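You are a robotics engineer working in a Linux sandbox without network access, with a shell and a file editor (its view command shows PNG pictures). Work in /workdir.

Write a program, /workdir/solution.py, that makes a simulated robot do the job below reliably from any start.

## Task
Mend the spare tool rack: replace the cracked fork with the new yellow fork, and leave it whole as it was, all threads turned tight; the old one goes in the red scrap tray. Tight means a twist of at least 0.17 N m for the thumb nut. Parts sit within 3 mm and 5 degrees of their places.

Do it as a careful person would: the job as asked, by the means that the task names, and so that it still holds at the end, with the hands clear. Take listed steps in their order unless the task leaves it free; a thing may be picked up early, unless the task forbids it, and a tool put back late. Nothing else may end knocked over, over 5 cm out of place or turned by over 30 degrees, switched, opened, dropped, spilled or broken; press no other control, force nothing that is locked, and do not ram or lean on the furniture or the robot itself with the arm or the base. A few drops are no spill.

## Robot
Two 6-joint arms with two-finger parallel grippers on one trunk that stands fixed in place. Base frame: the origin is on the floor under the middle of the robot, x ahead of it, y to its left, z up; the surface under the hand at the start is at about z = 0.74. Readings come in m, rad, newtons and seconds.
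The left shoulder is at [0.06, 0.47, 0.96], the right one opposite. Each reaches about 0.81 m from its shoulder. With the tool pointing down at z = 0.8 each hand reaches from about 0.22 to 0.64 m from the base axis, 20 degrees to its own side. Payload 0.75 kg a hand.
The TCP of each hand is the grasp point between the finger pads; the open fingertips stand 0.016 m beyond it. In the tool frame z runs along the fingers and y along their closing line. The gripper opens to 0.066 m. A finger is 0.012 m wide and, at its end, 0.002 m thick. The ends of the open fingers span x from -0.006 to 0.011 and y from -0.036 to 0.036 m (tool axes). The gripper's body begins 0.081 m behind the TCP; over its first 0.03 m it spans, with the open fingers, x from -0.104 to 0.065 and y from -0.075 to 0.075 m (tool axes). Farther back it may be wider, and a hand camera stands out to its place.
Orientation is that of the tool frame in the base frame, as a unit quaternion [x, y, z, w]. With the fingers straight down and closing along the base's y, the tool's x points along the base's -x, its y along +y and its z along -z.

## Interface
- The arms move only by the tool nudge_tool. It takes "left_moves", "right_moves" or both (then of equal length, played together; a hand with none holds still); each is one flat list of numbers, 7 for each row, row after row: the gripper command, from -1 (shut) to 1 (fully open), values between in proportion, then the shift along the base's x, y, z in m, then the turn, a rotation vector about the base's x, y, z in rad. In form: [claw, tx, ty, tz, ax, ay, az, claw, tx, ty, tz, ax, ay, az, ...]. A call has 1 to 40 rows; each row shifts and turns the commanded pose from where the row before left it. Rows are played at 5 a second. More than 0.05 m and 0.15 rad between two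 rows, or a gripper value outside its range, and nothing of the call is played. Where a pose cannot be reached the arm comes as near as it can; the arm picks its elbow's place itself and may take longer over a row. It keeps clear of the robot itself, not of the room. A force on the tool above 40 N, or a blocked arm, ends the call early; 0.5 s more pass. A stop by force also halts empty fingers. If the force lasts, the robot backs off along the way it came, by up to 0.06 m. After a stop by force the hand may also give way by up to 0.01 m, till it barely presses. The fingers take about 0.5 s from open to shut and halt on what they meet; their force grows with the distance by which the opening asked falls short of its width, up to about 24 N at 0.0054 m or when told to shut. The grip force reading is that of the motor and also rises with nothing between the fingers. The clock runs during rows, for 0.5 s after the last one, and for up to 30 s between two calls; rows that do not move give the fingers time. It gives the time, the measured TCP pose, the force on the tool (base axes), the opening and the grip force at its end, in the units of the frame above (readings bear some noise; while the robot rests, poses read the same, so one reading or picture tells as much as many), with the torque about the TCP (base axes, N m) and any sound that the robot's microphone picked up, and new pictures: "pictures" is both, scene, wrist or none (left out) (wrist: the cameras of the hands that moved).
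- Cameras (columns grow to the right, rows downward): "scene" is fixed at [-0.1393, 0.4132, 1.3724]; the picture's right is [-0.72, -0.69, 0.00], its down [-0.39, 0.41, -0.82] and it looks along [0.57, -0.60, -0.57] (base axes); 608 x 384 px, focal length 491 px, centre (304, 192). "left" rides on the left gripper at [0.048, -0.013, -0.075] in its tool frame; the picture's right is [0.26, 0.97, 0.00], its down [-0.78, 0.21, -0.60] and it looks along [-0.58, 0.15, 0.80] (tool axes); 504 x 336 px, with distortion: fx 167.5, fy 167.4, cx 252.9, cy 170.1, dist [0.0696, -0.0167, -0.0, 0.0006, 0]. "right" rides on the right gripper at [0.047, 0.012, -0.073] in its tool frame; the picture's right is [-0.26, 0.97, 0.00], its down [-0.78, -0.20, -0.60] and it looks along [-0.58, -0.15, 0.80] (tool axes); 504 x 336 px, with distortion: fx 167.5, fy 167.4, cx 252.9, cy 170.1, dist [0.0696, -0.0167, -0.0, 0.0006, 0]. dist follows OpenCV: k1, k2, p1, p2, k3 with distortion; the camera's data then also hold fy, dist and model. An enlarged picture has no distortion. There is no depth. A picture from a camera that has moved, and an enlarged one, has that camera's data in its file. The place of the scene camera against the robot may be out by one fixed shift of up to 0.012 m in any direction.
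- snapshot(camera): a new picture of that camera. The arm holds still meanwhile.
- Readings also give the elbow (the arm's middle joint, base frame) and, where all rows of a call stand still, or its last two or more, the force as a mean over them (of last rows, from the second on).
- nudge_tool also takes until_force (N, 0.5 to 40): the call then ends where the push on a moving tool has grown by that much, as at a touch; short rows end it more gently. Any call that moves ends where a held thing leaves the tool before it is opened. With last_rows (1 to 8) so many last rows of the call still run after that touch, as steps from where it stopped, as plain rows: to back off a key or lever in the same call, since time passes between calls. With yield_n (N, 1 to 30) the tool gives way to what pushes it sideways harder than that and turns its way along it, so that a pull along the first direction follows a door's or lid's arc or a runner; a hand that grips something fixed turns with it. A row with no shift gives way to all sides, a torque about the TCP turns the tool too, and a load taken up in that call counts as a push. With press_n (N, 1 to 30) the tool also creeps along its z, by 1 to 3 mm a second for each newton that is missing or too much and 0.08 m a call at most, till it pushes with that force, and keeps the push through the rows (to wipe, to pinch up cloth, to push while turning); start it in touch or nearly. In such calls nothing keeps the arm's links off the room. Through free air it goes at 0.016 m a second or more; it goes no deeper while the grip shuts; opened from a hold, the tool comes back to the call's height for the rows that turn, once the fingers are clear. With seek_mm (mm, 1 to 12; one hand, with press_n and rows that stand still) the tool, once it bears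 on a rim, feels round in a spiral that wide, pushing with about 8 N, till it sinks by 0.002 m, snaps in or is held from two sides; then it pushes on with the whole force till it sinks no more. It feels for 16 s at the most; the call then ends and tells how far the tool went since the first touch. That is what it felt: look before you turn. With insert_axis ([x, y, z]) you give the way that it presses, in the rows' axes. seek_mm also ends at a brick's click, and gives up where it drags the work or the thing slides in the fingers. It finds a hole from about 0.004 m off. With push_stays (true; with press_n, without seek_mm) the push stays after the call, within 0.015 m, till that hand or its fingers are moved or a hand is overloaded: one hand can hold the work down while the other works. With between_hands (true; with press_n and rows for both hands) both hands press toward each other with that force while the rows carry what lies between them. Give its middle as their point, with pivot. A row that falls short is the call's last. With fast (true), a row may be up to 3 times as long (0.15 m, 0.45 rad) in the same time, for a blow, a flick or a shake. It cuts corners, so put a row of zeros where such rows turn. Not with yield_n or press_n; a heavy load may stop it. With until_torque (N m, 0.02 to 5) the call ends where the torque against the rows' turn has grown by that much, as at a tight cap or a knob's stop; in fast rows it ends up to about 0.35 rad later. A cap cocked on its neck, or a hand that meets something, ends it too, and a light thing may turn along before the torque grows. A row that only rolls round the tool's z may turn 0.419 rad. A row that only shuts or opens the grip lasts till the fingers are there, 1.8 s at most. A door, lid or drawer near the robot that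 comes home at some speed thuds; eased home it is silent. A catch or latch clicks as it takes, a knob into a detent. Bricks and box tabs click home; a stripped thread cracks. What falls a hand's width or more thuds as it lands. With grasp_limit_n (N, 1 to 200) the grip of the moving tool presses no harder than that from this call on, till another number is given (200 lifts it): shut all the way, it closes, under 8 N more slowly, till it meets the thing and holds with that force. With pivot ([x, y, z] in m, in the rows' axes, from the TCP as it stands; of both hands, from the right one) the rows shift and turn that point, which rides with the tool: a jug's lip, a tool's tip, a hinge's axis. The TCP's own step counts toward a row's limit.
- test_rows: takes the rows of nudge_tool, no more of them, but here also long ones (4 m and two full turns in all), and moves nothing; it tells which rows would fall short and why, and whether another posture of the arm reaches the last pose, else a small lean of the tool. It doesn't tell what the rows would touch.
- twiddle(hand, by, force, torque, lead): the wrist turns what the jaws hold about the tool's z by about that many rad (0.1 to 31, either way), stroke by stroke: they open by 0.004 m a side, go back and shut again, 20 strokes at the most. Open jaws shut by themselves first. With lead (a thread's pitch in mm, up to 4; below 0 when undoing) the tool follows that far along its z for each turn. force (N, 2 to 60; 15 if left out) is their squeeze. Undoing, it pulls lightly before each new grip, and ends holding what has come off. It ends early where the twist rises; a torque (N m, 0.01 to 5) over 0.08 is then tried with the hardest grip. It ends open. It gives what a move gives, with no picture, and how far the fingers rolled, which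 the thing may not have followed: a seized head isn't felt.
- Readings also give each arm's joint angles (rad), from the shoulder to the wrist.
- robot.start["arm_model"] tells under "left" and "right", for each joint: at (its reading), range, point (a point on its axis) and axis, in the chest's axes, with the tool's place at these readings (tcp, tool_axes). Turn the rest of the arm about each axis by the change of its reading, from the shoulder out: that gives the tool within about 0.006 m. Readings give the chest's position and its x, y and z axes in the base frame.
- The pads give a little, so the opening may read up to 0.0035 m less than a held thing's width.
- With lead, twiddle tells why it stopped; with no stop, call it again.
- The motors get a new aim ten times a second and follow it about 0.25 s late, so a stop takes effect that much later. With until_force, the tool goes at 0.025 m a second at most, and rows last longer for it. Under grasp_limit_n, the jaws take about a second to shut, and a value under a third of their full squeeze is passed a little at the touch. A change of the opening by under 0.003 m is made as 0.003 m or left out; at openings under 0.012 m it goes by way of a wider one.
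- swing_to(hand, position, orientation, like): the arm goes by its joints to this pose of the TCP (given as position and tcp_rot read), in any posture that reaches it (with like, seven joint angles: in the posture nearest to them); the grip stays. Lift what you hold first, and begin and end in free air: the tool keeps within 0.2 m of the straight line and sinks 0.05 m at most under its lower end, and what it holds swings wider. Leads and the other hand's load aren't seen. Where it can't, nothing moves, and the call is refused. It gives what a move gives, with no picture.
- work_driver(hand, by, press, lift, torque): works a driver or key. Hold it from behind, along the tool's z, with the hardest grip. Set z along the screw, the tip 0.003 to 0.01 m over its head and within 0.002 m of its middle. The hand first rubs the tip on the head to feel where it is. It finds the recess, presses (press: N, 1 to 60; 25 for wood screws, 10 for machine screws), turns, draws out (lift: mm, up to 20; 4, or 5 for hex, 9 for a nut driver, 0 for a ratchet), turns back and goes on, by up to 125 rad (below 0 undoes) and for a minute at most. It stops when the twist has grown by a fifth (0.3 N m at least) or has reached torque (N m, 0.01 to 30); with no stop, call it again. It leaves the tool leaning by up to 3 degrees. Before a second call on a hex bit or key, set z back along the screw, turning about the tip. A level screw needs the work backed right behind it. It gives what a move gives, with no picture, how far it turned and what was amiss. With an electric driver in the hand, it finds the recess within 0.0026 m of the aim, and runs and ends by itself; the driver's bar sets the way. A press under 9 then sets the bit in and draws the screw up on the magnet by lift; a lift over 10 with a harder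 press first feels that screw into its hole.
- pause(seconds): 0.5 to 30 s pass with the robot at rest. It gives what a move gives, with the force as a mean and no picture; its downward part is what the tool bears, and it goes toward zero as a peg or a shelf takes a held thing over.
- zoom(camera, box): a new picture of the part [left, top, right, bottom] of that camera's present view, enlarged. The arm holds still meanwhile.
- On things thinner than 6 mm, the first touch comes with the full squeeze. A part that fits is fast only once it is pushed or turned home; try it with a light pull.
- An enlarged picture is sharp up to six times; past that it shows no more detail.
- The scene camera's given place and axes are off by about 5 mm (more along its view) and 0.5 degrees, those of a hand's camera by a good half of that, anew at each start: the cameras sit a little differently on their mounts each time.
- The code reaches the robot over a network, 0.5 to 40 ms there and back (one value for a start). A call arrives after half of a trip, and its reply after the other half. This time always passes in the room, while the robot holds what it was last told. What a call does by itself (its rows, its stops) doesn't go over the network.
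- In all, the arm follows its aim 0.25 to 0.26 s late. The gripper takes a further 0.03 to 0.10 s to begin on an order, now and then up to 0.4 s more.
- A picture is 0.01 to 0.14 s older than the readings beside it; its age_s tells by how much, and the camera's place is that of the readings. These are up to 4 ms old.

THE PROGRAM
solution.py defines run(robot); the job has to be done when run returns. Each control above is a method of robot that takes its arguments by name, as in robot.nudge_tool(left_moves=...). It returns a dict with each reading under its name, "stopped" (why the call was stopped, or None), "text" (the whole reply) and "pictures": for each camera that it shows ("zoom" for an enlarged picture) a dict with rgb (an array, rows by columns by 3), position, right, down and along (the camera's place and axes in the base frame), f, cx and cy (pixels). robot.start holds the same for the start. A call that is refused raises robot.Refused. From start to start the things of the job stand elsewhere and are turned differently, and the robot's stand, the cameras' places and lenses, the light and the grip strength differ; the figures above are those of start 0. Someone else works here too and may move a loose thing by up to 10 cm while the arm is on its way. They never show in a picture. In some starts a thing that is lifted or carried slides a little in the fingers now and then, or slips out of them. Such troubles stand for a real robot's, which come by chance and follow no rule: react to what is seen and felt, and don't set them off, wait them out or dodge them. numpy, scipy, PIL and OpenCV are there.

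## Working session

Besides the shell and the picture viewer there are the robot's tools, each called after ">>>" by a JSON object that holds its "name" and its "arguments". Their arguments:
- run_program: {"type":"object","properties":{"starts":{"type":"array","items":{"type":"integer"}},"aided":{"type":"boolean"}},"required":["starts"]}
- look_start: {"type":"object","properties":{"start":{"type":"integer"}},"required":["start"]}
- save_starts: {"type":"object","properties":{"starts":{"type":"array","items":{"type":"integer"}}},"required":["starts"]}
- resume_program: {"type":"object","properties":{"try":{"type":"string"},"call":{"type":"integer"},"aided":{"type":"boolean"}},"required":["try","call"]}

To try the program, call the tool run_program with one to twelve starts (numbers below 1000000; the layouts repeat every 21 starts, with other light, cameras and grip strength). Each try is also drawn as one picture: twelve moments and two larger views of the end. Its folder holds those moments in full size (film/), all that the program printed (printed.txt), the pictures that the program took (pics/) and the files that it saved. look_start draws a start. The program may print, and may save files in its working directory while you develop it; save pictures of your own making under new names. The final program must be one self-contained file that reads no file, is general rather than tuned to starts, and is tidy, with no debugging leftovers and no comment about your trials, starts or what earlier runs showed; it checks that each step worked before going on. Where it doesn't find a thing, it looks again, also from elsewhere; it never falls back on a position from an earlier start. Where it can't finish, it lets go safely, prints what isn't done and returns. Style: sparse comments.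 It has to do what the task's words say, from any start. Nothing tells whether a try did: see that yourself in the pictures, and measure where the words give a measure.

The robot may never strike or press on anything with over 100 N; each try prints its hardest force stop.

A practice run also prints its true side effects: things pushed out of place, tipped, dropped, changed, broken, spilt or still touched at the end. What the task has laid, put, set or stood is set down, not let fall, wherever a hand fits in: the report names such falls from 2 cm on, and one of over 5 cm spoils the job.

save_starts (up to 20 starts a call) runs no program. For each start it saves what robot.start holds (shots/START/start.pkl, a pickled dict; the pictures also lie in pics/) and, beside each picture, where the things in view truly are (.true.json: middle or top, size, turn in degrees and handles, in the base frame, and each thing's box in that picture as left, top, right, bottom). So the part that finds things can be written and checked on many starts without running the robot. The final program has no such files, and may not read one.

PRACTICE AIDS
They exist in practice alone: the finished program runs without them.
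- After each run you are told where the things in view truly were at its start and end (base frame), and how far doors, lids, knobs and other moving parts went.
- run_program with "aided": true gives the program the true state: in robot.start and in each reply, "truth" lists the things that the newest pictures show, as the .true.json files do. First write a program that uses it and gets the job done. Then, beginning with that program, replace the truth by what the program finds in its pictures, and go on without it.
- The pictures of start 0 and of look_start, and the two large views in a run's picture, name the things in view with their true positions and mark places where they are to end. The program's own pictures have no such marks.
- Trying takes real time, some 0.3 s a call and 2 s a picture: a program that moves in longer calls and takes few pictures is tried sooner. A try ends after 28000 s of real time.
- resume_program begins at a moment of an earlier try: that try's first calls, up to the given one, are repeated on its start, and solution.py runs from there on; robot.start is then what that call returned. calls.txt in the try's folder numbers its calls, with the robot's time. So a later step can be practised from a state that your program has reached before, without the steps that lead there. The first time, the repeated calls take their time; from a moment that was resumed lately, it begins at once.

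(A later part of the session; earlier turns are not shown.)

```bash
cd /workdir && cat src/find.py src/plan.py src/world.py
```

```text
from model import *

CELL = .0025


def likeness(view, look, hidden):
    """How much each pixel looks like the material rather than like the table, from 0 to 1."""
    if look == RED:
        like = (view.red - .55) / .3
    elif look == DARK:
        table = ~hidden & (view.yellow > .2) & (view.yellow < .7)
        level = np.median(view.bright[table]) if table.any() else 0
        like = np.minimum((level - view.bright - .15) / .3, (.45 - view.yellow) / .15)
    else:
        like = np.minimum((view.yellow - .6) / .25, (1. - view.red) / .2)
    return (np.clip(like, 0, 1) * ~hidden).astype(np.float32)


def stencil(parts, yaw):
    """Kernel that weighs the parts, seen from above, against a band around them."""
    size = int(max(np.linalg.norm(apply(L, m.verts)[:, :2], axis=1).max() for m, L in parts) / CELL) + 6
    inner = np.zeros((2 * size + 1,) * 2, np.uint8)
    for mesh, L in parts:
        P = apply(turn(z=yaw) @ L, mesh.verts)[:, :2] / CELL + size
        for face in mesh.faces:
            cv2.fillPoly(inner, [np.round(P[face] * 16).astype(np.int32)], 1, shift=4)
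    band = cv2.dilate(inner, np.ones((9, 9), np.uint8)) - inner
    inner = cv2.erode(inner, np.ones((2, 2), np.uint8))
    return (inner / inner.sum() - band / band.sum()).astype(np.float32)


def candidates(view, C, parts, z, area, yaws, others=()):
    """Scores and poses, best first, at which level parts with their base at height z match the picture."""
    index, _ = render(view, [(m, inv(C) @ L) for m, L in others])
    hidden = cv2.dilate((index >= 0).astype(np.uint8), np.ones((7, 7), np.uint8)) > 0
    xs, ys = np.arange(*area[:2], CELL), np.arange(*area[2:], CELL)
    height = z + .6 * max(m.verts[:, 2].max() for m, _ in parts)
    P = apply(inv(C), np.stack([*np.meshgrid(xs, ys), np.full((len(ys), len(xs)), height)], -1))
    uv = np.clip(view.project(P), -10, 2000).astype(np.float32)
    plan = cv2.remap(likeness(view, parts[0][0].look, hidden), uv[..., 0], uv[..., 1], cv2.INTER_LINEAR)
    scores = np.array([cv2.filter2D(plan, -1, stencil(parts, yaw), borderType=cv2.BORDER_CONSTANT) for yaw in yaws])
    best, out = scores.max(0), []
    for _ in range(3):
        j, i = np.unravel_index(best.argmax(), best.shape)
        out.append((best[j, i], shift(xs[i], ys[j], z) @ turn(z=yaws[scores[:, j, i].argmax()])))
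        best[max(j - 8, 0):j + 9, max(i - 8, 0):i + 9] = -1
    return out


def redness(view, C, T):
    """Median redness of the plate of a fork at T."""
    spots = np.array([(x, y, FORK_H) for x in (-.034, -.028, -.022, -.016) for y in (-.026, -.019, -.012, .012, .019, .026)])
    uv = view.project(apply(inv(C) @ T, spots))
    red, yellow = (map_coordinates(im, uv.T[::-1], order=1, mode='constant') for im in (view.red, view.yellow))
    return np.median(red[yellow > .6]) if (yellow > .6).sum() > 3 else np.nan
from eye import *


def shell(x0, x1, y0, y1, z0, z1, step=16):
    """Points on the surface of a box given in mm."""
    axes = [np.linspace(a, b, int((b - a) / step) + 2) for a, b in ((x0, x1), (y0, y1), (z0, z1))]
    P = np.stack(np.meshgrid(*axes), -1).reshape(-1, 3)
    return P[((P == (x0, y0, z0)) | (P == (x1, y1, z1))).any(1)] * MM


BODY = np.concatenate([shell(-25, 31, -75, 75, -124, -97), shell(-115, -25, -24, 24, -166, -108, 20),
                       shell(31, 62, -26, 26, -116, -86, 12), shell(-35, 35, -35, 35, -250, -124, 30)])
FINGER_POINTS = np.concatenate([shell(-10, 7, 1, 9, -15, -15), shell(-16, 10, 3, 16, -30, -30),
                                shell(-26, 25, 4, 27, -97, -54, 22)])
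# The instruction board behind the rack and the neighbouring job to its right.
KEEP_OUT = [(box(0, 100, -220, 220, -130, 350, UNKNOWN), shift(.076) @ turn(y=.48)),
            (box(55, 200, -220, 220, -105, -40, UNKNOWN), np.eye(4)),
            (box(-250, 300, -900, -470, -105, 30, UNKNOWN), np.eye(4))]
PLATFORM = box(-300, 185, -800, 800, 0, 835, UNKNOWN)


def points_of(parts):
    """Points on the bounding boxes of (mesh, pose) parts."""
    return np.concatenate([np.zeros((0, 3))] + [
        apply(L, shell(*np.c_[m.verts.min(0), m.verts.max(0)].ravel() / MM)) for m, L in parts])


class Room:
    """Obstacles as boxes, and an arm's distance from them."""

    def __init__(self, parts):
        low, high = (np.array([f(m.verts, axis=0) for m, _ in parts]) for f in (np.min, np.max))
        back = np.array([inv(L) for _, L in parts])
        self.axes = back[:, :3, :3].reshape(-1, 3).T.astype(np.float32)
        self.offset = (back[:, :3, 3] - (low + high) / 2).ravel().astype(np.float32)
        self.half = ((high - low) / 2).ravel().astype(np.float32)

    def distance(self, P):
        d = (np.abs(P.astype(np.float32) @ self.axes + self.offset) - self.half).reshape(len(P), -1, 3)
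        outside = np.maximum(d, 0)
        return np.sqrt(np.einsum('ijk,ijk->ij', outside, outside).min(1, initial=1))

    def clearance(self, hand, q, width, extra=()):
        """Least distance of the hand, its forearm and extra points of the hand from the obstacles."""
        T, F = hand.tip_at(q), hand.frames(q)
        jaw = FINGER_POINTS + (0, width / 2, 0)
        P = apply(T, np.concatenate([jaw, jaw * (1, -1, 1), BODY, np.reshape(extra, (-1, 3))]))
        forearm = apply(T @ inv(F[5] @ shift(HAND) @ WRIST_TO_TOOL @ TIP), np.linspace(F[2][:3, 3], F[3][:3, 3], 8))
        d = self.distance(np.concatenate([P, forearm]))
        return min(2 * d[:2 * len(jaw)].min(), d[2 * len(jaw):-8].min(), d[-8:].min() - .04)

    def rate(self, hand, poses, width):
        """Above 0 if the hand can take all these poses; 1 if it does so with ease."""
        score = 1.
        for T in poses:
            q = hand.joints(T)
            if q is None:
                return 0.
            score = min(score, (q[2] - LIMITS[2, 0]) / .2, (q - LIMITS[:, 0]).min() / .2, (LIMITS[:, 1] - q).min() / .2,
                        (self.clearance(hand, q, width) - .003) / .01)
            if score <= 0:
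                return 0.
        return score

    def route(self, hand, T, width, extra=()):
        """Joint path to T that keeps clear, by way of higher poses nearer to the robot if need be."""
        start, goal = hand.tip, hand.path([T])[0]
        tips = np.array([(x, y * (width / 2 + .002), 0) for x in (-.005, .005) for y in (-1, 1)])
        extra = np.concatenate([tips, np.reshape(extra, (-1, 3))])
        need = min(.015, *[self.clearance(hand, q, width, extra) - .002 for q in (hand.q, goal)])
        lift = lambda A, x, z: hand.joints(shift(min(x - A[0, 3], 0), 0, max(z - A[2, 3], 0)) @ A)
        best = 0., None
        for x, z in [(1, -1)] + [(x, z) for z in (-.06, -.02, .03, .08, .13, .18) for x in (1, -.16, -.21)]:
            for first, last in [((1, z), (1, z))] + [((1, z), (x, -1)), ((x, -1), (1, z)), ((x, -1), (x, -1))] * (x < 0):
                stops = [hand.q, lift(start, *first), lift(start, x, z), lift(T, x, z), lift(T, *last), goal]
                path = joint_path([q for q in stops if q is not None])
                room = 1.
                for q in path[1::2]:
                    room = min(room, self.clearance(hand, q, width, extra))
                    if room <= best[0] and room < need:
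                        break
                if room >= need:
                    return path
                best = max(best, (room, path), key=lambda pair: pair[0])
        if best[0] < .004:
            raise Trouble('there is no free way')
        return best[1]


def joint_path(stops, step=.025):
    path = []
    for a, b in zip(stops, stops[1:]):
        length = max(np.linalg.norm((b - a) * LEVERS), abs(b - a).max() * step / .12)
        if length > 1e-4:
            path += list(np.linspace(a, b, int(length / step) + 2)[1:])
    return path or stops[-1:]
from collections import namedtuple
from find import *
from plan import *

TABLE_AREA = (-.27, .07, -.5, .37)
HAND_BOXES = [box(-115, 62, -75, 75, -250, -86, UNKNOWN), box(-26, 25, -50, 50, -97, 0, UNKNOWN)]
FOREARM_BOX = box(-30, 330, -35, 35, -35, 35, UNKNOWN)


class Grasp(namedtuple('Grasp', 'hand T width')):
    """A hand, the pose of its fingertips on a part, and the part's width there."""

    @property
    def opening(self):
        return min(self.width + .012, OPEN)


class Part:
    def __init__(self, name, meshes, home=None, width=0., grip=(0, 0, 0), depth=0., turns=(0,)):
        self.name, self.meshes, self.home, self.width = name, meshes, home, width
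        self.grip, self.depth, self.turns = shift(*grip), depth, turns
        self.height = max(m.verts[:, 2].max() for m in meshes)
        self.T, self.mounted, self.hold = home, home is not None, None

    @property
    def hand(self):
        return self.hold and self.hold.hand

    @property
    def pose(self):
        return self.hand.tip @ inv(self.hold.T) if self.hold else self.T

    def items(self, T=np.eye(4)):
        return [(m, T) for m in self.meshes]

    def grasp(self, hand, tilt, azimuth=0):
        return Grasp(hand, self.grip @ tool((0, 0, 0), azimuth, tilt) @ shift(z=self.depth), self.width)


class World(Rig):
    """What is known of the rack and the loose parts, in the frame of the cracked fork's station."""

    def __init__(self, robot):
        super().__init__(robot)
        self.middle, self.orange = 0., {}
        self.old = Part('cracked fork', [OLD_FORK], shift(), .064, (-.01, 0, .0045))
        self.new = Part('new fork', [FORK], shift(), .064, (-.01, 0, .0045))
        self.strip = Part('clamp strip', [STRIP], shift(0, 0, FORK_H), .062, (0, 0, .0045), 0, (0, 180))
        self.nuts = [Part('thumb nut', [NUT], shift(0, y, FORK_H + STRIP_H), .022, (0, 0, .009), .003, range(0, 360, 15))
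                     for y in (STUD_Y, -STUD_Y)]
        self.holder = Part('tool holder', HOLDER, shift(SEAT_X), .03, (0, 0, .021), .004)
        self.tray = Part('scrap tray', TRAY)
        self.new.T, self.new.mounted = None, False
        self.parts = [self.old, self.new, self.strip, *self.nuts, self.holder, self.tray]

    def items(self, wanted):
        """The rack's fixed meshes and those of the wanted parts, with their poses."""
        out = [(m, shift(0, self.middle)) for m in (RAIL, BASE, TABLE_TOP)] + [(STUD, shift(0, y)) for y in (STUD_Y, -STUD_Y)]
        for y in self.middle + np.array([-PITCH, 0, PITCH]):
            out += station(y) if abs(y) > .01 else []
        return out + [item for p in self.parts if p.pose is not None and wanted(p) for item in p.items(p.pose)]

    def held(self, hand):
        return [item for p in self.parts if p.hand is hand for item in p.items(inv(p.hold.T))]

    def other(self, hand):
        return self.hands[hand is self.hands[0]]

    def room(self, hand, *skip, alone=False):
        parts = self.items(lambda p: p.hand is not hand and p not in skip) + [(PLATFORM, hand.base)]
        parts += [(m, shift(0, self.middle) @ L) for m, L in KEEP_OUT]
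        if not alone:
            other = self.other(hand)
            parts += [(m, other.tip) for m in HAND_BOXES] + [(FOREARM_BOX, other.base @ other.frames(other.q)[2])]
        return Room(parts)

    def look(self, hand, least=.5):
        return hand.locate(self.items(lambda p: p.mounted), self.held(hand), least=least) > least

    def around(self, hand, part):
        """Everything but the part, as the hand's camera would see it."""
        return self.items(lambda p: p is not part) + [(m, hand.tip @ L) for m, L in fingers(hand.width)]

    def close_up(self, hand, part, margin):
        P = apply(inv(hand.tip @ hand.mount), points_of(part.items(part.pose)))
        uv = P[:, :2] / np.maximum(P[:, 2:], .02)
        pad = margin / max(P[:, 2].min(), .04)
        low, high = np.clip([uv.min(0) - pad, uv.max(0) + pad], (-1.3, -1.), (1.3, .8)) * 168 + (252, 169)
        half = np.clip(max((high - low) / (3, 2)), 50, 150) * np.array([1.5, 1])
        centre = np.clip((low + high) / 2, half, (504, 336) - half)
        return hand.look([int(v) for v in np.r_[centre - half, centre + half]])

    def measure(self, hand, part, spread, margin=.012, reaches=(30, 16, 8, 4, 3)):
        """The part's pose by a close picture, and how well the picture fits it."""
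        self.view = view = self.close_up(hand, part, margin)
        T, share, _ = fit([(view, hand.tip @ hand.mount)], part.items(), part.pose, spread, self.around(hand, part),
                          reaches, part.hold.T if part.hold else part.grip)
        return T, share

    def travel(self, hand, T, width=None):
        room = self.room(hand)
        for _ in range(3):
            path = room.route(hand, T, max(hand.width, width or 0), points_of(self.held(hand)))
            done = hand.follow(path)
            self.check_hold(hand)
            if done:
                if width is not None:
                    hand.grip(width)
                return
        raise Trouble(f'the {hand.name} arm is blocked')

    def check_hold(self, hand):
        for part in self.parts:
            if part.hand is hand and hand.width < .4 * part.hold.width:
                part.T, part.hold, hand.load = part.pose, None, 0.
                raise Lost(part)

    def stand_by(self, hand):
        hand.swing(hand.solve(tool((.26, -.36 * hand.sign, 1.08), 0, 10)))

    def find_rack(self, hand):
        forks = [(FORK, shift(0, k * PITCH)) for k in (-1, 0, 1)]
        side, other = -hand.sign, self.other(hand)
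        if other.name in self.orange:
            poses = [inv(other.base) @ tool((x, self.middle + side * y, z), 15 * hand.sign, tilt)
                     for x, y, z, tilt in ((-.18, .05, .18, 30), (-.22, .1, .17, 40), (-.17, .12, .2, 20), (-.26, .03, .15, 50))]
        else:
            poses = [tool((x, side * y, z), 0, tilt) for x, y, z, tilt in
                     ((.29, .13, 1.06, 28), (.25, .25, 1.09, 20), (.3, 0, 1.06, 35), (.24, .13, 1.1, 15), (.3, .35, 1.08, 35))]
        calibrated = False
        for q in [hand.solve(T @ inv(TIP)) for T in poses]:
            if q[2] < LIMITS[2, 0]:
                continue
            hand.swing(q)
            calibrated = calibrated or hand.calibrate()
            if not calibrated:
                continue
            view, best = hand.look(FULL), (.55, None)
            C, jaws = hand.read @ TIP @ hand.mount, [(m, hand.read @ TIP @ L) for m, L in fingers(hand.width)]
            for score, T in candidates(view, C, forks, RAIL_Z, (.15, .75, -.5, .5), np.radians(np.arange(-72, 73, 4)), jaws):
                if score > .12:
                    G, share, _ = fit([(view, C)], rack_parts(), T, spread_of(*[.02] * 3, *[.06] * 3), jaws, (24, 16, 10, 6, 3))
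                    best = max(best, (share, G), key=lambda found: found[0])
            if best[1] is None:
                continue
            reds = np.array([redness(view, C, best[1] @ L) for _, L in forks])
            if np.isnan(reds).any() or reds.max() < np.median(reds) + .06:
                continue
            self.middle = (1 - reds.argmax()) * PITCH
            hand.base = inv(level(best[1], RAIL_Z) @ shift(0, -self.middle))
            if hand.locate(self.items(lambda p: p.mounted), view=view) > .55:
                self.orange[hand.name] = (reds.max() + np.median(reds)) / 2
                return
        raise Trouble(f'the {hand.name} camera does not find the rack with its cracked fork')

    def survey(self, hand):
        """Look at the rack from those postures in which the hand's pose is the least certain."""
        room = self.room(hand)
        poses = [tool((-.05, self.middle, 0), a * hand.sign, tilt) @ turn(z=roll) @ shift(z=-back)
                 for a in (-25, 15, 55) for tilt, back in ((12, .15), (35, .16), (58, .14)) for roll in (-1.2, 0, 1.2)]
        poses = [T for T in poses if room.rate(hand, [T], OPEN) >= 1 and room.clearance(hand, hand.joints(T), OPEN) > .03]
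        for _ in range(min(5, len(poses))):
            doubts = [hand.doubt(hand.solve(inv(hand.base) @ T @ inv(TIP)) - hand.x[6:12]) for T in poses]
            T = poses.pop(int(np.argmax(doubts)))
            if hand.joints(T) is not None:
                self.travel(hand, T)
                self.look(hand, .6)

    def spot(self, hand, part, view):
        """Look for a loose part on the table in a picture."""
        C, others = hand.tip @ hand.mount, self.around(hand, part)
        yaws = np.radians(np.arange(0, 360 / len(part.turns), 5)) if part not in self.nuts else [0.]
        hiding = [item for item in others if item[0] is not TABLE_TOP]
        for score, T in candidates(view, C, part.items(), TABLE_Z, TABLE_AREA, yaws, hiding):
            if score < .45:
                break
            G, share, _ = fit([(view, C)], part.items(), T, spread_of(.008, .008, .002, .01, .01, .08), others, (10, 6, 3))
            if part in (self.old, self.new) and (redness(view, C, G) > self.orange[hand.name]) != (part is self.old):
                continue
            if share > .6 or part is self.tray:
                part.T = level(G, TABLE_Z)
                return True
        return False

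    def search(self, hands, *parts):
        """Look over the table, nearest to the last known place first, until the loose parts are found."""
        missing = list(parts)
        near = np.array([-.15, 0.]) if parts[0].T is None else parts[0].T[:2, 3]
        views = [(hand, np.array([x, y + self.middle]), tilt) for hand in hands
                 for x, tilt in ((-.19, 5), (-.15, 20)) for y in np.arange(-.3, .31, .1)]
        views.sort(key=lambda v: abs(v[1][1] - near[1]) + .12 * ((v[2] > 10) != (near[0] > -.13)))
        for part in missing:
            part.T = None
        used = []
        for hand, (x, y), tilt in views:
            T = tool((x, y, .11), 0, tilt)
            if any(h is hand and t == tilt and abs(y - v) < .15 for h, v, t in used) or not self.room(hand).rate(hand, [T], OPEN):
                continue
            used.append((hand, y, tilt))
            self.travel(hand, T, OPEN)
            view = hand.look(FULL)
            missing = [p for p in missing if not self.spot(hand, p, view)]
            if not missing:
                return
        raise Trouble(f'the {missing[0].name} is not to be seen')


class Lost(Trouble):
    def __init__(self, part):
        super().__init__(f'the {part.name} is not where it should be')
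        self.part = part


def level(T, z):
    return shift(*T[:2, 3], z) @ turn(z=np.arctan2(T[1, 0], T[0, 0]))
```

```bash
cd /workdir && cat src/job.py
```

```text
from world import *

STUD_TOP, THREAD_TOP = .031, .0232
STROKE_CAP, SIDE_TILT, NUT_OPENING, HOLDER_WEIGHT = 180, 5, .034, 4.5
LOOSE, IN_HAND = spread_of(.005, .005, .003, .015, .015, .06), spread_of(.003, .001, .003, .05, .1, .03)


def raised(T, height):
    return shift(z=height) @ T


def first(pair):
    return pair[0]


class Job(World):
    def assign_hands(self):
        left, right = [np.linalg.norm(apply(h.base, h.shoulder)[:2]) for h in self.hands]
        self.worker = self.hands[0] if left < right - .04 else self.hands[1]
        self.helper = self.other(self.worker)

    def ease(self, T, grasp, room):
        return room.rate(grasp.hand, [raised(T @ grasp.T, .03), T @ grasp.T], grasp.opening)

    def station_room(self, *skip):
        return self.room(self.worker, self.old, self.new, self.strip, self.holder, *skip, alone=True)

    def rack_options(self, part):
        """The grasps in which the working hand serves the part's place on the rack, the least tilted first."""
        if part in self.nuts:
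            return [part.grasp(self.worker, self.plan_strokes(part)[0], a) for a in part.turns]
        room = self.station_room(*self.nuts)
        scores = {t: min(self.ease(part.home, part.grasp(self.worker, t), room), .7) for t in range(12, 44, 2)}
        if not max(scores.values()):
            raise Trouble(f'the place of the {part.name} is out of reach')
        tilts = [t for t in scores if scores[t] >= max(scores.values())]
        return [part.grasp(self.worker, t, a) for t in tilts[:10:3] for a in part.turns]

    def rooms(self, part, later=False):
        gone = [p for p in self.parts if p.mounted and later and part is self.new]
        return {hand: self.room(hand, part, *gone, alone=True) for hand in self.hands}

    def best_grasp(self, T, options, rooms):
        best = 0., None
        for grasp in options:
            best = max(best, (self.ease(T, grasp, rooms[grasp.hand]), grasp), key=first)
            if best[0] >= 1:
                break
        return best

    def any_grasps(self, part):
        """Ways to take a part off the table, the surest first; a fork may also be taken by one of its arms."""
        hands, tilts = [h for h in (self.worker, self.helper) if not self.held(h)], (12, 0, 24, -15, 36, -30, 46)
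        if part not in (self.old, self.new):
            return [part.grasp(hand, tilt, a) for tilt in tilts for a in part.turns for hand in hands]
        arms = [[(shift(-.054, y, .005) @ turn(x=s * side), .013) for y in (-.0255, .0255) for s in {-1, np.sign(side) * 2 - 1}]
                for side in (0, .25, .45)]
        across = [(shift(x, 0, .0045), part.width) for x in (-.01, -.035, .015)]
        return [Grasp(hand, T @ tool((0, 0, 0), a, tilt), width) for group in (arms[0], across, *arms[1:]) for tilt in tilts
                for T, width in group for a in (0, 180) for hand in hands]

    def free_place(self, part, grasp, options=()):
        """A clear place on the table for a part in this grasp, where one of the options can take it again."""
        things = Room([item for item in self.items(lambda p: p is not part and not p.hold) if item[0] is not TABLE_TOP])
        room, rooms, outline = self.room(grasp.hand, part), self.rooms(part, True), points_of(part.items())
        outline = outline[outline[:, 2] == 0]
        centre, wish = (outline.min(0) + outline.max(0)) / 2, np.array([-.18, -.08 * self.worker.sign])
        places = [np.array([x, y + self.middle]) for x in np.arange(-.205, 0, .02) for y in np.arange(-.2, .32, .02)]
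        best = 0., None
        for k, place in enumerate(sorted(places, key=lambda p: np.linalg.norm(p - wish))):
            for a in sorted(range(-180, 180, 20), key=lambda a: abs(a - 30 * self.worker.sign)):
                T = shift(*place, TABLE_Z) @ turn(z=np.radians(a)) @ shift(*-centre)
                P = apply(T, outline)
                if P[:, 0].min() < -.235 or P[:, 1].max() > .33 + self.middle or things.distance(P).min() < .025:
                    continue
                score = self.best_grasp(T, options, rooms)[0] if options else 1.
                if score > best[0]:
                    best = max(best, (min(score, self.ease(T, grasp, room)), T), key=first)
                if best[0] >= max(1 - k / 200, .5):
                    return best[1]
        if options and best[0] < .45:
            return self.free_place(part, grasp)
        if not best[0]:
            raise Trouble(f'there is no free place for the {part.name}')
        return best[1]

    def sight(self, hand, part):
        """Bring the hand's and the part's poses into agreement with a picture."""
        if part.mounted:
            if not (self.look(hand) or self.look(hand)):
                raise Trouble(f'the {hand.name} camera has lost the rack')
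            return
        T, share = self.measure(hand, part, LOOSE)
        if share < .6:
            if not self.spot(hand, part, hand.look(FULL)):
                raise Lost(part)
            return
        part.T = T

    def inspect(self, part):
        """Measure anew how a part lies in the fingers."""
        T, share = self.measure(part.hand, part, IN_HAND, .008)
        if share > .5:
            part.hold = part.hold._replace(T=inv(T) @ part.hand.tip)
        return share > .5

    def make_way(self, hand):
        other = self.other(hand)
        if not self.held(other) and abs(other.read[1, 3]) < .3:
            self.travel(other, other.base @ tool((.26, -.36 * other.sign, 1.06), 0, 10))

    def approach(self, hand, T, width):
        """Travel to T, or as far back along the fingers as there is room for."""
        room = self.room(hand)
        for ahead in (0, .015, .03, .045):
            if room.rate(hand, [T @ shift(z=ahead)], width) > .3:
                break
        else:
            ahead = 0
        self.travel(hand, T @ shift(z=ahead), width)

    def take(self, part, grasp):
        hand, hover = grasp.hand, part.height + .005 - grasp.T[2, 3] + abs(grasp.T[2, 1]) * grasp.opening / 2
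        self.make_way(hand)
        for attempt in range(6):
            before = part.T
            for back in (.06, .025, 0)[min(attempt, 1):]:
                G = raised(part.T @ grasp.T, hover) @ shift(z=-back)
                if back:
                    self.approach(hand, G, grasp.opening)
                else:
                    hand.settle(G, .001)
                self.sight(hand, part)
                if gap(before, part.T)[0] > .02 or gap(before, part.T)[1] > .2:
                    return False
            G = part.T @ grasp.T
            hand.settle(raised(G, hover), .0005)
            hand.move(G, .003, slack=.0002)
            self.note('down', hand, G, part)
            if hand.tip[2, 3] - G[2, 3] < .0035:
                hand.settle(G, .0012, tries=2)
                if abs(hand.grip(0) - grasp.width + .0005) < .003:
                    self.attach(part, grasp)
                    return True
                hand.grip(grasp.opening)
            hand.move(raised(hand.tip, .02), .005)
        raise Trouble(f'the fingers do not get hold of the {part.name}')

    def attach(self, part, grasp):
        miss = inv(grasp.T) @ inv(part.T) @ grasp.hand.tip
        miss[1, 3] = 0
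        part.hold = grasp._replace(T=grasp.T @ miss)

    def lift(self, part):
        hand, start = part.hand, part.hand.tip
        goal = raised(start, STUD_TOP + .008 - part.T[2, 3] if part.mounted else .012)
        for push in (0, 3, 6):
            hand.move(goal, .003 if part.mounted else .006, force=(0, 0, push))
            self.check_hold(hand)
            self.note('lift', hand, goal, part)
            if hand.tip[2, 3] > goal[2, 3] - .005:
                part.mounted = False
                self.inspect(part)
                self.note('held', hand, goal, part)
                return
        raise Trouble(f'the {part.name} is stuck')

    def aim(self, part, T):
        """The hand's pose that brings a held part to T, pitched as little as its reach demands."""
        for pitch in (0, -2, 2, -4, 4, -7, 7, -10, 10, -15, 15, -22, 22):
            G = T @ part.hold.T @ turn(y=np.radians(pitch))
            if all(part.hand.joints(raised(G, h)) is not None for h in (-.004, .03)):
                return G
        raise Trouble(f'the place for the {part.name} is out of reach')

    def press(self, hand, G, limit=.008):
        """Lower the hand to G and on, until it comes to rest on something."""
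        hand.move(G, .004)
        for depth in np.arange(.003, limit + .003, .003):
            self.check_hold(hand)
            if hand.tip[2, 3] > G[2, 3] - depth + .0055:
                return True
            hand.move(raised(G, -depth), .002)
        return False

    def release(self, part):
        grasp = part.hold
        grasp.hand.relax()
        part.T, part.hold = part.pose, None
        grasp.hand.grip(grasp.opening)

    def set_down(self, part, T):
        hand = part.hand
        self.make_way(hand)
        self.travel(hand, raised(self.aim(part, T), .03))
        self.inspect(part)
        G = self.aim(part, T)
        hand.settle(raised(G, .012), .002)
        touched = self.press(hand, G, .012)
        self.note(f'set {touched}', hand, G, part)
        self.release(part)
        part.T = level(part.T, part.T[2, 3])
        hand.move(raised(G, .028), .006)
        if T[2, 3] < TABLE_Z + .001:
            self.sight(hand, part)
        self.note('lies', hand, G, part)

    def persist(self, step, *arguments):
        """Repeat a step until it says that it is done, finding again what gets lost on the way."""
        for _ in range(8):
            try:
                if step(*arguments):
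                    return
            except Lost as lost:
                print(lost)
                self.recover(lost.part)
        raise Trouble(f'{step.__name__} fails time and again')

    def recover(self, part):
        free = [h for h in (self.worker, self.helper) if not self.held(h)]
        part.mounted = False
        self.search(free, part)

    def stage(self, part, options):
        """True once the loose part lies where one of the options can take it; else moves it there."""
        if not part.hold:
            score = self.best_grasp(part.T, options, self.rooms(part, True))[0]
            if score > .4:
                return True
            other, grasp = self.best_grasp(part.T, self.any_grasps(part), self.rooms(part))
            if other <= score:
                if score:
                    return True
                raise Trouble(f'the {part.name} lies out of reach')
            if not self.take(part, grasp):
                return False
            self.lift(part)
        self.park(part, options)
        return False

    def fetch(self, part, options):
        if not part.hold:
            if not (self.stage(part, options) and self.take(part, self.best_grasp(part.T, options, self.rooms(part))[1])):
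                return False
            self.lift(part)
        return True

    def park(self, part, options=()):
        if part.hold:
            self.set_down(part, self.free_place(part, part.hold, options))
        return True

    def dismount(self, part):
        if part.mounted and self.take(part, self.rack_options(part)[0]):
            self.lift(part)
        return not part.mounted

    def plan_strokes(self, nut):
        """Tilt, middle azimuth, half swing and half roll of the widest stroke that turns this nut."""
        hand, room = self.worker, self.station_room(nut)
        free = lambda *stroke: room.rate(hand, [self.nut_pose(nut, *stroke, z) for z in (nut.home[2, 3], STUD_TOP + .003)],
                                         NUT_OPENING) > .35
        best = 0, None
        for tilt in range(4, 38, 2):
            azimuths = np.arange(-96, 97, 6) + 30 * hand.sign
            ok = np.flatnonzero(np.diff([0] + [free((tilt, a, 0, 0), 0) for a in azimuths] + [0])).reshape(-1, 2)
            if not len(ok):
                continue
            first, last = azimuths[max(ok, key=np.diff) - (0, 1)]
            swing = min(last - first, STROKE_CAP) / 2
            most = np.degrees(np.arcsin(min(np.sin(np.radians(SIDE_TILT)) / np.sin(np.radians(tilt)), 1)))
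            for roll in min(most, STROKE_CAP / 2 - swing) * np.array([1, .5, 0]):
                plan = tilt, (first + last) / 2, swing, roll
                if swing + roll > best[0] + 2 and all(free(plan, s) for s in (-1, -.5, .5, 1)):
                    best = swing + roll, plan
            if best[0] >= STROKE_CAP / 2 - 2:
                break
        if best[0] < 10:
            raise Trouble('a thumb nut is out of reach')
        return best[1]

    def nut_pose(self, nut, plan, phase, z=None):
        tilt, azimuth, swing, roll = plan
        z = nut.T[2, 3] if z is None else z
        return shift(*nut.home[:2, 3], z) @ nut.grasp(self.worker, tilt, azimuth + phase * swing).T @ turn(z=-np.radians(phase * roll))

    def sweep(self, nut, plan, start, end, width, step=8., **options):
        n = int(abs(end - start) * (plan[2] + plan[3]) / step) + 1
        poses = [self.nut_pose(nut, plan, s) for s in np.linspace(start, end, n + 1)[1:]]
        return self.worker.follow(self.worker.path(poses), width=width, rest=1, **options)

    def reach_nut(self, nut, plan):
        hand = self.worker
        G = self.nut_pose(nut, plan, 0)
        self.make_way(hand)
        self.travel(hand, self.nut_pose(nut, plan, 0, STUD_TOP + .012) @ shift(z=-.03), NUT_OPENING)
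        self.sight(hand, nut)
        hand.settle(G @ shift(z=-.018), .0015)
        self.sight(hand, nut)
        hand.settle(G)

    def unscrew(self, nut):
        if not nut.mounted:
            return True
        hand, plan = self.worker, self.plan_strokes(nut)
        self.note(f'plan {plan}', hand, hand.tip, nut)
        self.reach_nut(nut, plan)
        turns, phase, angle = 0., 0, (plan[2] + plan[3]) / 180
        while turns < 14:
            self.sweep(nut, plan, phase, -1, NUT_OPENING)
            hand.settle(self.nut_pose(nut, plan, -1), .0012, tries=3)
            self.note('ready', hand, self.nut_pose(nut, plan, -1), nut)
            phase = 1
            if not self.sweep(nut, plan, -1, 1, 0 if turns + angle > 5.9 else nut.width - .004) or hand.width < nut.width - .004:
                hand.grip(NUT_OPENING)
                hand.move(hand.tip @ shift(z=-.02), .005)
                self.reach_nut(nut, plan)
                phase = 0
                turns += angle / 2
                continue
            self.note('turned', hand, self.nut_pose(nut, plan, 1), nut)
            turns += angle
            nut.T = raised(nut.home, min(turns * .001, THREAD_TOP - nut.home[2, 3]))
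            if turns > 5.9:
                start = hand.tip
                hand.move(raised(start, .005), .005)
                self.note('pulled', hand, start, nut)
                if hand.tip[2, 3] > start[2, 3] + .003 and hand.width > nut.width - .004:
                    nut.hold = Grasp(hand, inv(nut.T) @ start, nut.width)
                    self.lift(nut)
                    return True
                hand.move(start, .004, rest=0)
        raise Trouble('a thumb nut does not come off')

    def pull_holder(self):
        hand, holder = self.helper, self.holder
        if not holder.mounted:
            return True
        room = self.room(hand, holder, alone=True)
        options = [holder.grasp(hand, tilt, hand.sign * a) for tilt in (45, 52, 59, 66, 73) for a in (20, 30, 10, 40)]
        score, grasp = max(((room.rate(hand, [holder.T @ g.T, shift(-.09) @ holder.T @ g.T], .045), g) for g in options),
                           key=first)
        if not score:
            raise Trouble('the tool holder is out of reach')
        G = holder.T @ grasp.T
        self.make_way(hand)
        self.travel(hand, G @ shift(z=-.07), .05)
        self.sight(hand, holder)
        hand.settle(G @ shift(z=-.025), .002)
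        self.sight(hand, holder)
        hand.settle(G)
        if abs(hand.grip(0) - holder.width) > .003:
            hand.grip(.05)
            hand.move(G @ shift(z=-.06), .01)
            return False
        self.attach(holder, grasp)
        G, hand.load = hand.tip, HOLDER_WEIGHT
        for force in (0, 3, 6, 10):
            hand.move(shift(-.03) @ G, .004, force=force * hand.base[:3, :3].T @ (-1, 0, 0))
            self.note(f'pull {force}', hand, G, holder)
            self.check_hold(hand)
            if hand.tip[0, 3] < G[0, 3] - .022:
                holder.mounted = False
                hand.move(shift(-.085) @ G, .006)
                self.note('out', hand, G, holder)
                return True
        raise Trouble('the tool holder does not come out')

    def park_holder(self):
        hand, holder = self.helper, self.holder
        room, outline = self.room(hand, alone=True), points_of(self.held(hand))
        for y, x, a in [(y, x, a) for y in np.arange(.4, .1, -.02) for x in (-.17, -.14, -.2) for a in (0, 30, 60, -30)]:
            T = shift(x, self.middle - hand.sign * y, .025) @ turn(z=np.radians(hand.sign * a)) @ holder.hold.T
            if T[1, 3] < .28 + self.middle and room.rate(hand, [T], hand.width) >= 1 \
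                    and room.distance(apply(T, outline)).min() > .025:
                self.travel(hand, T)
                self.note('parked', hand, T, holder)
                return True
        raise Trouble('there is no room to hold the tool holder aside')

    def note(self, *arguments):
        pass
```

```bash
cd /workdir && cat src/head.py src/dev.py src/mock.py src/dbg.py src/ovl.py mk.sh res.py pic.py ov.py build.py; cat /tmp/main.py; ls runs; nproc; free -g
```

```text
import base64, pickle, time, zlib
np.set_printoptions(precision=1, suppress=True, linewidth=170)
def fmt(T):
    v=untwist(T); return '%s %s'%(v[:3]*1000, np.degrees(v[3:]))
def off(a,T):
    return '%s %s'%((a.tip[:3,3]-T[:3,3])*1000, np.degrees(untwist(a.tip@inv(T))[3:]))
class Spy:
    def __init__(self,robot,n=0):
        self.r,self.start,self.Refused,self.n,self.t,self.truth=robot,robot.start,robot.Refused,n,0,{}
        self.last=robot.start
    def __getattr__(self,k):
        def f(**a):
            self.n+=1; r=getattr(self.r,k)(**a); self.t=r.get('time_s',self.t); self.last=r
            if 'sound' in r['text'] or 'heard' in r['text']: print('   SOUND',self.n,[l for l in r['text'].split('\n') if 'sound' in l or 'heard' in l])
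            return r
        return f
def truerack(robot):
    f=[t for t in robot.start.get('truth',[]) if t['name']=='cracked fork']
    return pose(None,f[0]['centre'])@turn(z=np.radians(f[0]['yaw']-90))@shift(.018,0,-.004) if f else None
def tru(w,name,near=None,r=.05):
    out=[]
    if getattr(w,'rack',None) is None: return out
    for t in w.robot.last.get('truth',[]):
        if 'centre' not in t: continue
        c=apply(inv(w.rack),t['centre'])
        if name in t['name'] and (near is None or np.linalg.norm(c[:2]-near[:2])<r):
            out.append('%s yaw %.0f tilt %s'%(c*1000,(t['yaw']-np.degrees(np.arctan2(w.rack[1,0],w.rack[0,0]))-90+180)%360-180,t['tilt']))
    return out
PLAIN=(int,float,bool,str,np.ndarray,np.generic,tuple,dict,type(None))
def dump(w,name=None):
    objs=[w]+w.hands+w.parts
    ix=lambda v:[i for i,x in enumerate(objs) if x is v][0]
    def enc(o): return {k:(('@',ix(v)) if any(v is x for x in objs) else ('G',ix(v.hand),v.T,v.width) if isinstance(v,Grasp) else v) for k,v in o.__dict__.items() if k not in ('reply','grip','home','width','depth','turns','height') and (isinstance(v,PLAIN) or any(v is x for x in objs))}
    pickle.dump((w.robot.n,[enc(o) for o in objs]),open('ck_%s.pkl'%(name or w.robot.n),'wb'))
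def restore(cls,robot,blob):
    n,st=pickle.loads(zlib.decompress(base64.b64decode(blob)))
    spy=Spy(robot,n); fake=dict(robot.start); z=dict(rgb=np.zeros((8,8,3),np.uint8),f=1,cx=1,cy=1,right=[1,0,0],down=[0,1,0],along=[0,0,1],position=[0,0,0])
    fake['pictures']={'left':z,'right':z}
    if 'left_position' not in fake: fake.update(robot.pause(seconds=.5)); fake['pictures']={'left':z,'right':z}; spy.n+=1
    spy.start=fake; w=cls(spy); objs=[w]+w.hands+w.parts
    for o,d in zip(objs,st):
        for k,v in d.items():
            tag=v[0] if isinstance(v,tuple) and v and isinstance(v[0],str) else None
            setattr(o,k,objs[v[1]] if tag=='@' else Grasp(objs[v[1]],*v[2:]) if tag=='G' else v)
    for h in w.hands: h.note(fake)
    return w
class Dev(Job):
    def note(self,what,hand,G,part):
        s='%3d %5.0f %-9s %s w%.1f'%(self.robot.n,self.robot.t,what,off(hand,G),hand.width*1000)
        if what.split()[0] in TRUE and getattr(self,'rack',None) is not None:
            self.robot.snapshot(camera=hand.name); c={'cracked fork':(-.018,0,.0045),'new fork':(-.018,0,.0045),'clamp strip':(0,0,.004),'thumb nut':(0,0,.007),'tool holder':(0,0,.004)}[part.name]
            P=part.pose@shift(*c); s+=' | %s | %s'%(fmt(P),tru(self,{'new fork':'yellow fork'}.get(part.name,part.name),P[:3,3],.03))
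        print(s)
    def keep(self,hand,part=None,T=None):
        items=self.items(lambda p:p is not part)+(part.items(T) if part else [])+[(m,hand.tip@L) for m,L in fingers(hand.width)]
        CAMS[self.robot.n]=(hand.tip@hand.mount,[(REG[id(m)],L) for m,L in items],hand.tip); pickle.dump(CAMS,open('cams.pkl','wb'))
    def spot(self,hand,part,view):
        ok=super().spot(hand,part,view); print('    spot',self.robot.n,part.name,ok and fmt(part.T)); self.keep(hand); return ok
    def measure(self,hand,part,*a,**k):
        T,share=super().measure(hand,part,*a,**k); self.keep(hand,part,T); print('    measure',self.robot.n,part.name,'%.2f'%share,fmt(inv(part.pose@part.grip)@T@part.grip)); return T,share
    def look(self,hand,least=.5):
        T=hand.tip; share=hand.locate(self.items(lambda p: p.mounted), self.held(hand), least=least); self.keep(hand); print('    look',self.robot.n,'%.2f'%share,off(hand,T)); return share>least
CAMS={}; REG={id(eval(k)):k for k in 'FORK OLD_FORK STRIP NUT STUD RAIL BASE TABLE_TOP'.split()+['HOLDER[%d]'%i for i in range(len(HOLDER))]+['TRAY[%d]'%i for i in range(5)]+['FINGERS[%d][%d]'%(s,i) for s in(-1,1) for i in range(3)]}
TRUE={'held','lies','pulled','out','parked','down'}
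import builtins, traceback
LOG=[]
def print(*a,**k):
    s=' '.join(str(x) for x in a); LOG.append(s); open('log.txt','a').write(s+'\n')
def run(robot):
    t=time.process_time()
    try: main(robot)
    except Exception as e: print(traceback.format_exc()); LOG.append(repr(e))
    builtins.print(LOG[-1][:200],'| cpu',int(time.process_time()-t))
import sys,json,pickle,time; sys.path.insert(0,'src')
from job import *
np.set_printoptions(precision=1,suppress=True,linewidth=170)
def truth(s):
    out=[]
    for c in ('scene','left','right'): out+=json.load(open(f'shots/{s}/pics/000_{c}.true.json'))['things']
    f=[t for t in out if t['name']=='cracked fork'][0]; P=lambda f:pose(None,f['centre'])@turn(z=np.radians(f['yaw']-90))@shift(.018,0,-.004)
    n=[t for t in out if t['name']=='yellow fork' and t['centre'][2]<.8]
    return P(f),(inv(P(f))@P(n[0]) if n else None)
class R:
    def __init__(s,st): s.start=pickle.load(open(f'shots/{st}/start.pkl','rb'))
def make(s,cls=Job):
    w=cls(R(s)); rack,new=truth(s)
    for h in w.hands: h.base=inv(rack); h.q=h.solve(tool((.26,-.36*h.sign,1.08),0,10)); h.cmd=h.q.copy(); h.read=h.fk(h.q)
    w.new.T=None if new is None else level(new,TABLE_Z); w.tray.T=shift(-.097,-.283,TABLE_Z); w.assign_hands(); return w
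import json
from model import *
def load(f):
    f=f.replace('.png','')
    c=json.load(open(f+'.json')); c['rgb']=cv2.imread(f+'.png')[...,::-1].copy(); return View(c)
def overlay(view,C,items,scale=2,alltrust=True):
    its=[(m,inv(C)@L) for m,L in items]
    tr=[m.trust for m,_ in its]
    if alltrust:
        for m,_ in its: m.trust=1
    lk=LOOKS.copy()
    o=outline(view,its,len(its),2.5)
    index,_=render(view,its)
    for (m,_),t in zip(its,tr): m.trust=t
    im=cv2.resize(view.rgb[...,::-1],None,fx=scale,fy=scale,interpolation=cv2.INTER_CUBIC).copy()
    for (m,T) in its:
        pass
    e=np.argwhere((index[:-1,:-1]!=index[1:,:-1])|(index[:-1,:-1]!=index[:-1,1:]))[::3]
    for v,u in e: im[min(int((v+1)*scale),im.shape[0]-1),min(int((u+1)*scale),im.shape[1]-1)]=(255,0,255)
    for u,v in (view.project(o[:,:3])+.5)*scale: cv2.circle(im,(int(u),int(v)),1 if scale>1.5 else 0,(255,255,0),-1)
    return im
def grid(ims,cols,out='pics/a.png'):
    h=max(i.shape[0] for i in ims);w=max(i.shape[1] for i in ims)
    W=np.zeros((h*((len(ims)+cols-1)//cols),w*min(cols,len(ims)),3),np.uint8)
    for k,i in enumerate(ims): W[k//cols*h:k//cols*h+i.shape[0],k%cols*w:k%cols*w+i.shape[1]]=i
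    cv2.imwrite(out,W)
import sys,glob,pickle
from dbg import *
def views(run):
    d=glob.glob(f'runs/{run}*')[0]; calls=[l.split() for l in open(d+'/calls.txt')]
    zs=[int(c[0]) for c in calls if c[3]=='zoom']; fs=sorted(glob.glob(d+'/pics/*_zoom.png'),key=lambda f:int(f.split('/')[-1].split('_')[0]))
    files=dict(zip(zs[len(zs)-len(fs):],fs)); cams=pickle.load(open(d+'/cams.pkl','rb'))
    def get(n):
        n=min((k for k in cams if k in files),key=lambda k:abs(k-n)); C,items,tip=cams[n]
        return load(files[n]),C,[(eval(k),L) for k,L in items],tip,n
    return get
python3 build.py vis model arm eye find plan world job head src/dev.py ${1:-/tmp/main.py} && python3 -c "import solution"
import sys,glob,base64,zlib,os,pickle
d=glob.glob(f'runs/{sys.argv[1]}*')[0]; raw=open(f'{d}/ck_{sys.argv[2]}.pkl','rb').read()
print(os.path.basename(d),'call',pickle.loads(raw)[0])
open('/tmp/blob.py','w').write('BLOB="%s"\n'%base64.b64encode(zlib.compress(raw)).decode())
os.system('python3 build.py vis model arm eye find plan world job head src/dev.py /tmp/blob.py /tmp/main.py && python3 -c "import solution"')
import sys,glob
from mont import mont
run,cols,scale=sys.argv[1],int(sys.argv[2]),float(sys.argv[3]); d=glob.glob(f'runs/{run}*')[0]
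calls=[l.split() for l in open(d+'/calls.txt')]
zs=[int(c[0]) for c in calls if c[3] in('zoom',)]; fs=sorted(glob.glob(d+'/pics/*_zoom.png'),key=lambda f:int(f.split('/')[-1].split('_')[0]))
zs=zs[len(zs)-len(fs):]
pick=[min(zip(zs,fs),key=lambda p:abs(p[0]-int(n))) for n in sys.argv[4:]]
print([(z,f.split('/')[-1]) for z,f in pick]); mont([f for _,f in pick],'pics/a.png',cols,scale)
import sys; sys.path.insert(0,'src')
from ovl import *
get=views(sys.argv[1]); ims=[]
for n in sys.argv[4:]:
    v,C,items,tip,n=get(int(n)); im=overlay(v,C,items,float(sys.argv[3])); cv2.putText(im,str(n),(4,14),0,.5,(255,255,0)); ims.append(im)
grid(ims,int(sys.argv[2]))
import sys,re
local=('vis','model','kin','arm','eye','plan','job','find','world')
out=[];imports=[]
for f in sys.argv[1:]:
    s=open(f if '/' in f else f'src/{f}.py').read()
    keep=[]
    for l in s.split('\n'):
        m=re.match(r'from (\w+) import \*',l)
        if m and m.group(1) in local: continue
        if re.match(r'(import|from) ',l):
            if l not in imports: imports.append(l)
            continue
        keep.append(l)
    out.append('\n'.join(keep).strip('\n'))
imports.sort(key=lambda l:(l.startswith('from'),l))
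open('solution.py','w').write('\n'.join(imports)+'\n\n'+'\n\n\n'.join(out)+'\n')
def main(robot):
    w=restore(Dev,robot,BLOB); h=w.worker; nut=w.nuts[0]
    nut.hold=nut.hold._replace(T=shift(z=-.004)@nut.hold.T)
    w.inspect(nut); w.inspect(nut)
    w.park(nut)
    w.survey(h)
    def close(T,p):
        w.travel(h,T); w.look(h); q=Part('thumb nut',[NUT],shift(*p)); w.close_up(h,q,.003); w.keep(h)
    close(tool((-.02,-.022,.035),0,62),(0,-.022,.017)); close(tool((-.02,.022,.035),0,62),(0,.022,.017))
    nut=w.nuts[1]; w.persist(w.unscrew,nut); dump(w,f'off1'); w.persist(w.park,nut); dump(w,f'nut1')
    w.persist(w.dismount,w.strip); w.persist(w.park,w.strip); dump(w,'strip')
    w.persist(w.dismount,w.old); w.persist(w.park,w.old); dump(w,'old')
    close(tool((-.02,.022,.035),0,62),(0,.022,.008)); close(tool((-.04,0,.05),0,30),(0,0,0))
    dump(w,'bare')
002_start20
003_start0
004_start10
004_start14
005_start0
006_start0
007_start0
007_start7
008_start7
009_start1
010_start1
011_start0
011_start7
012_start1
013_start1
014_start1
015_start16
015_start19
015_start5
017_start1
017_start7
018_start1
019_start1
020_start1
2
               total        used        free      shared  buff/cache   available
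Mem:               3           0           3           0           0           3
Swap:              0           0           0
```

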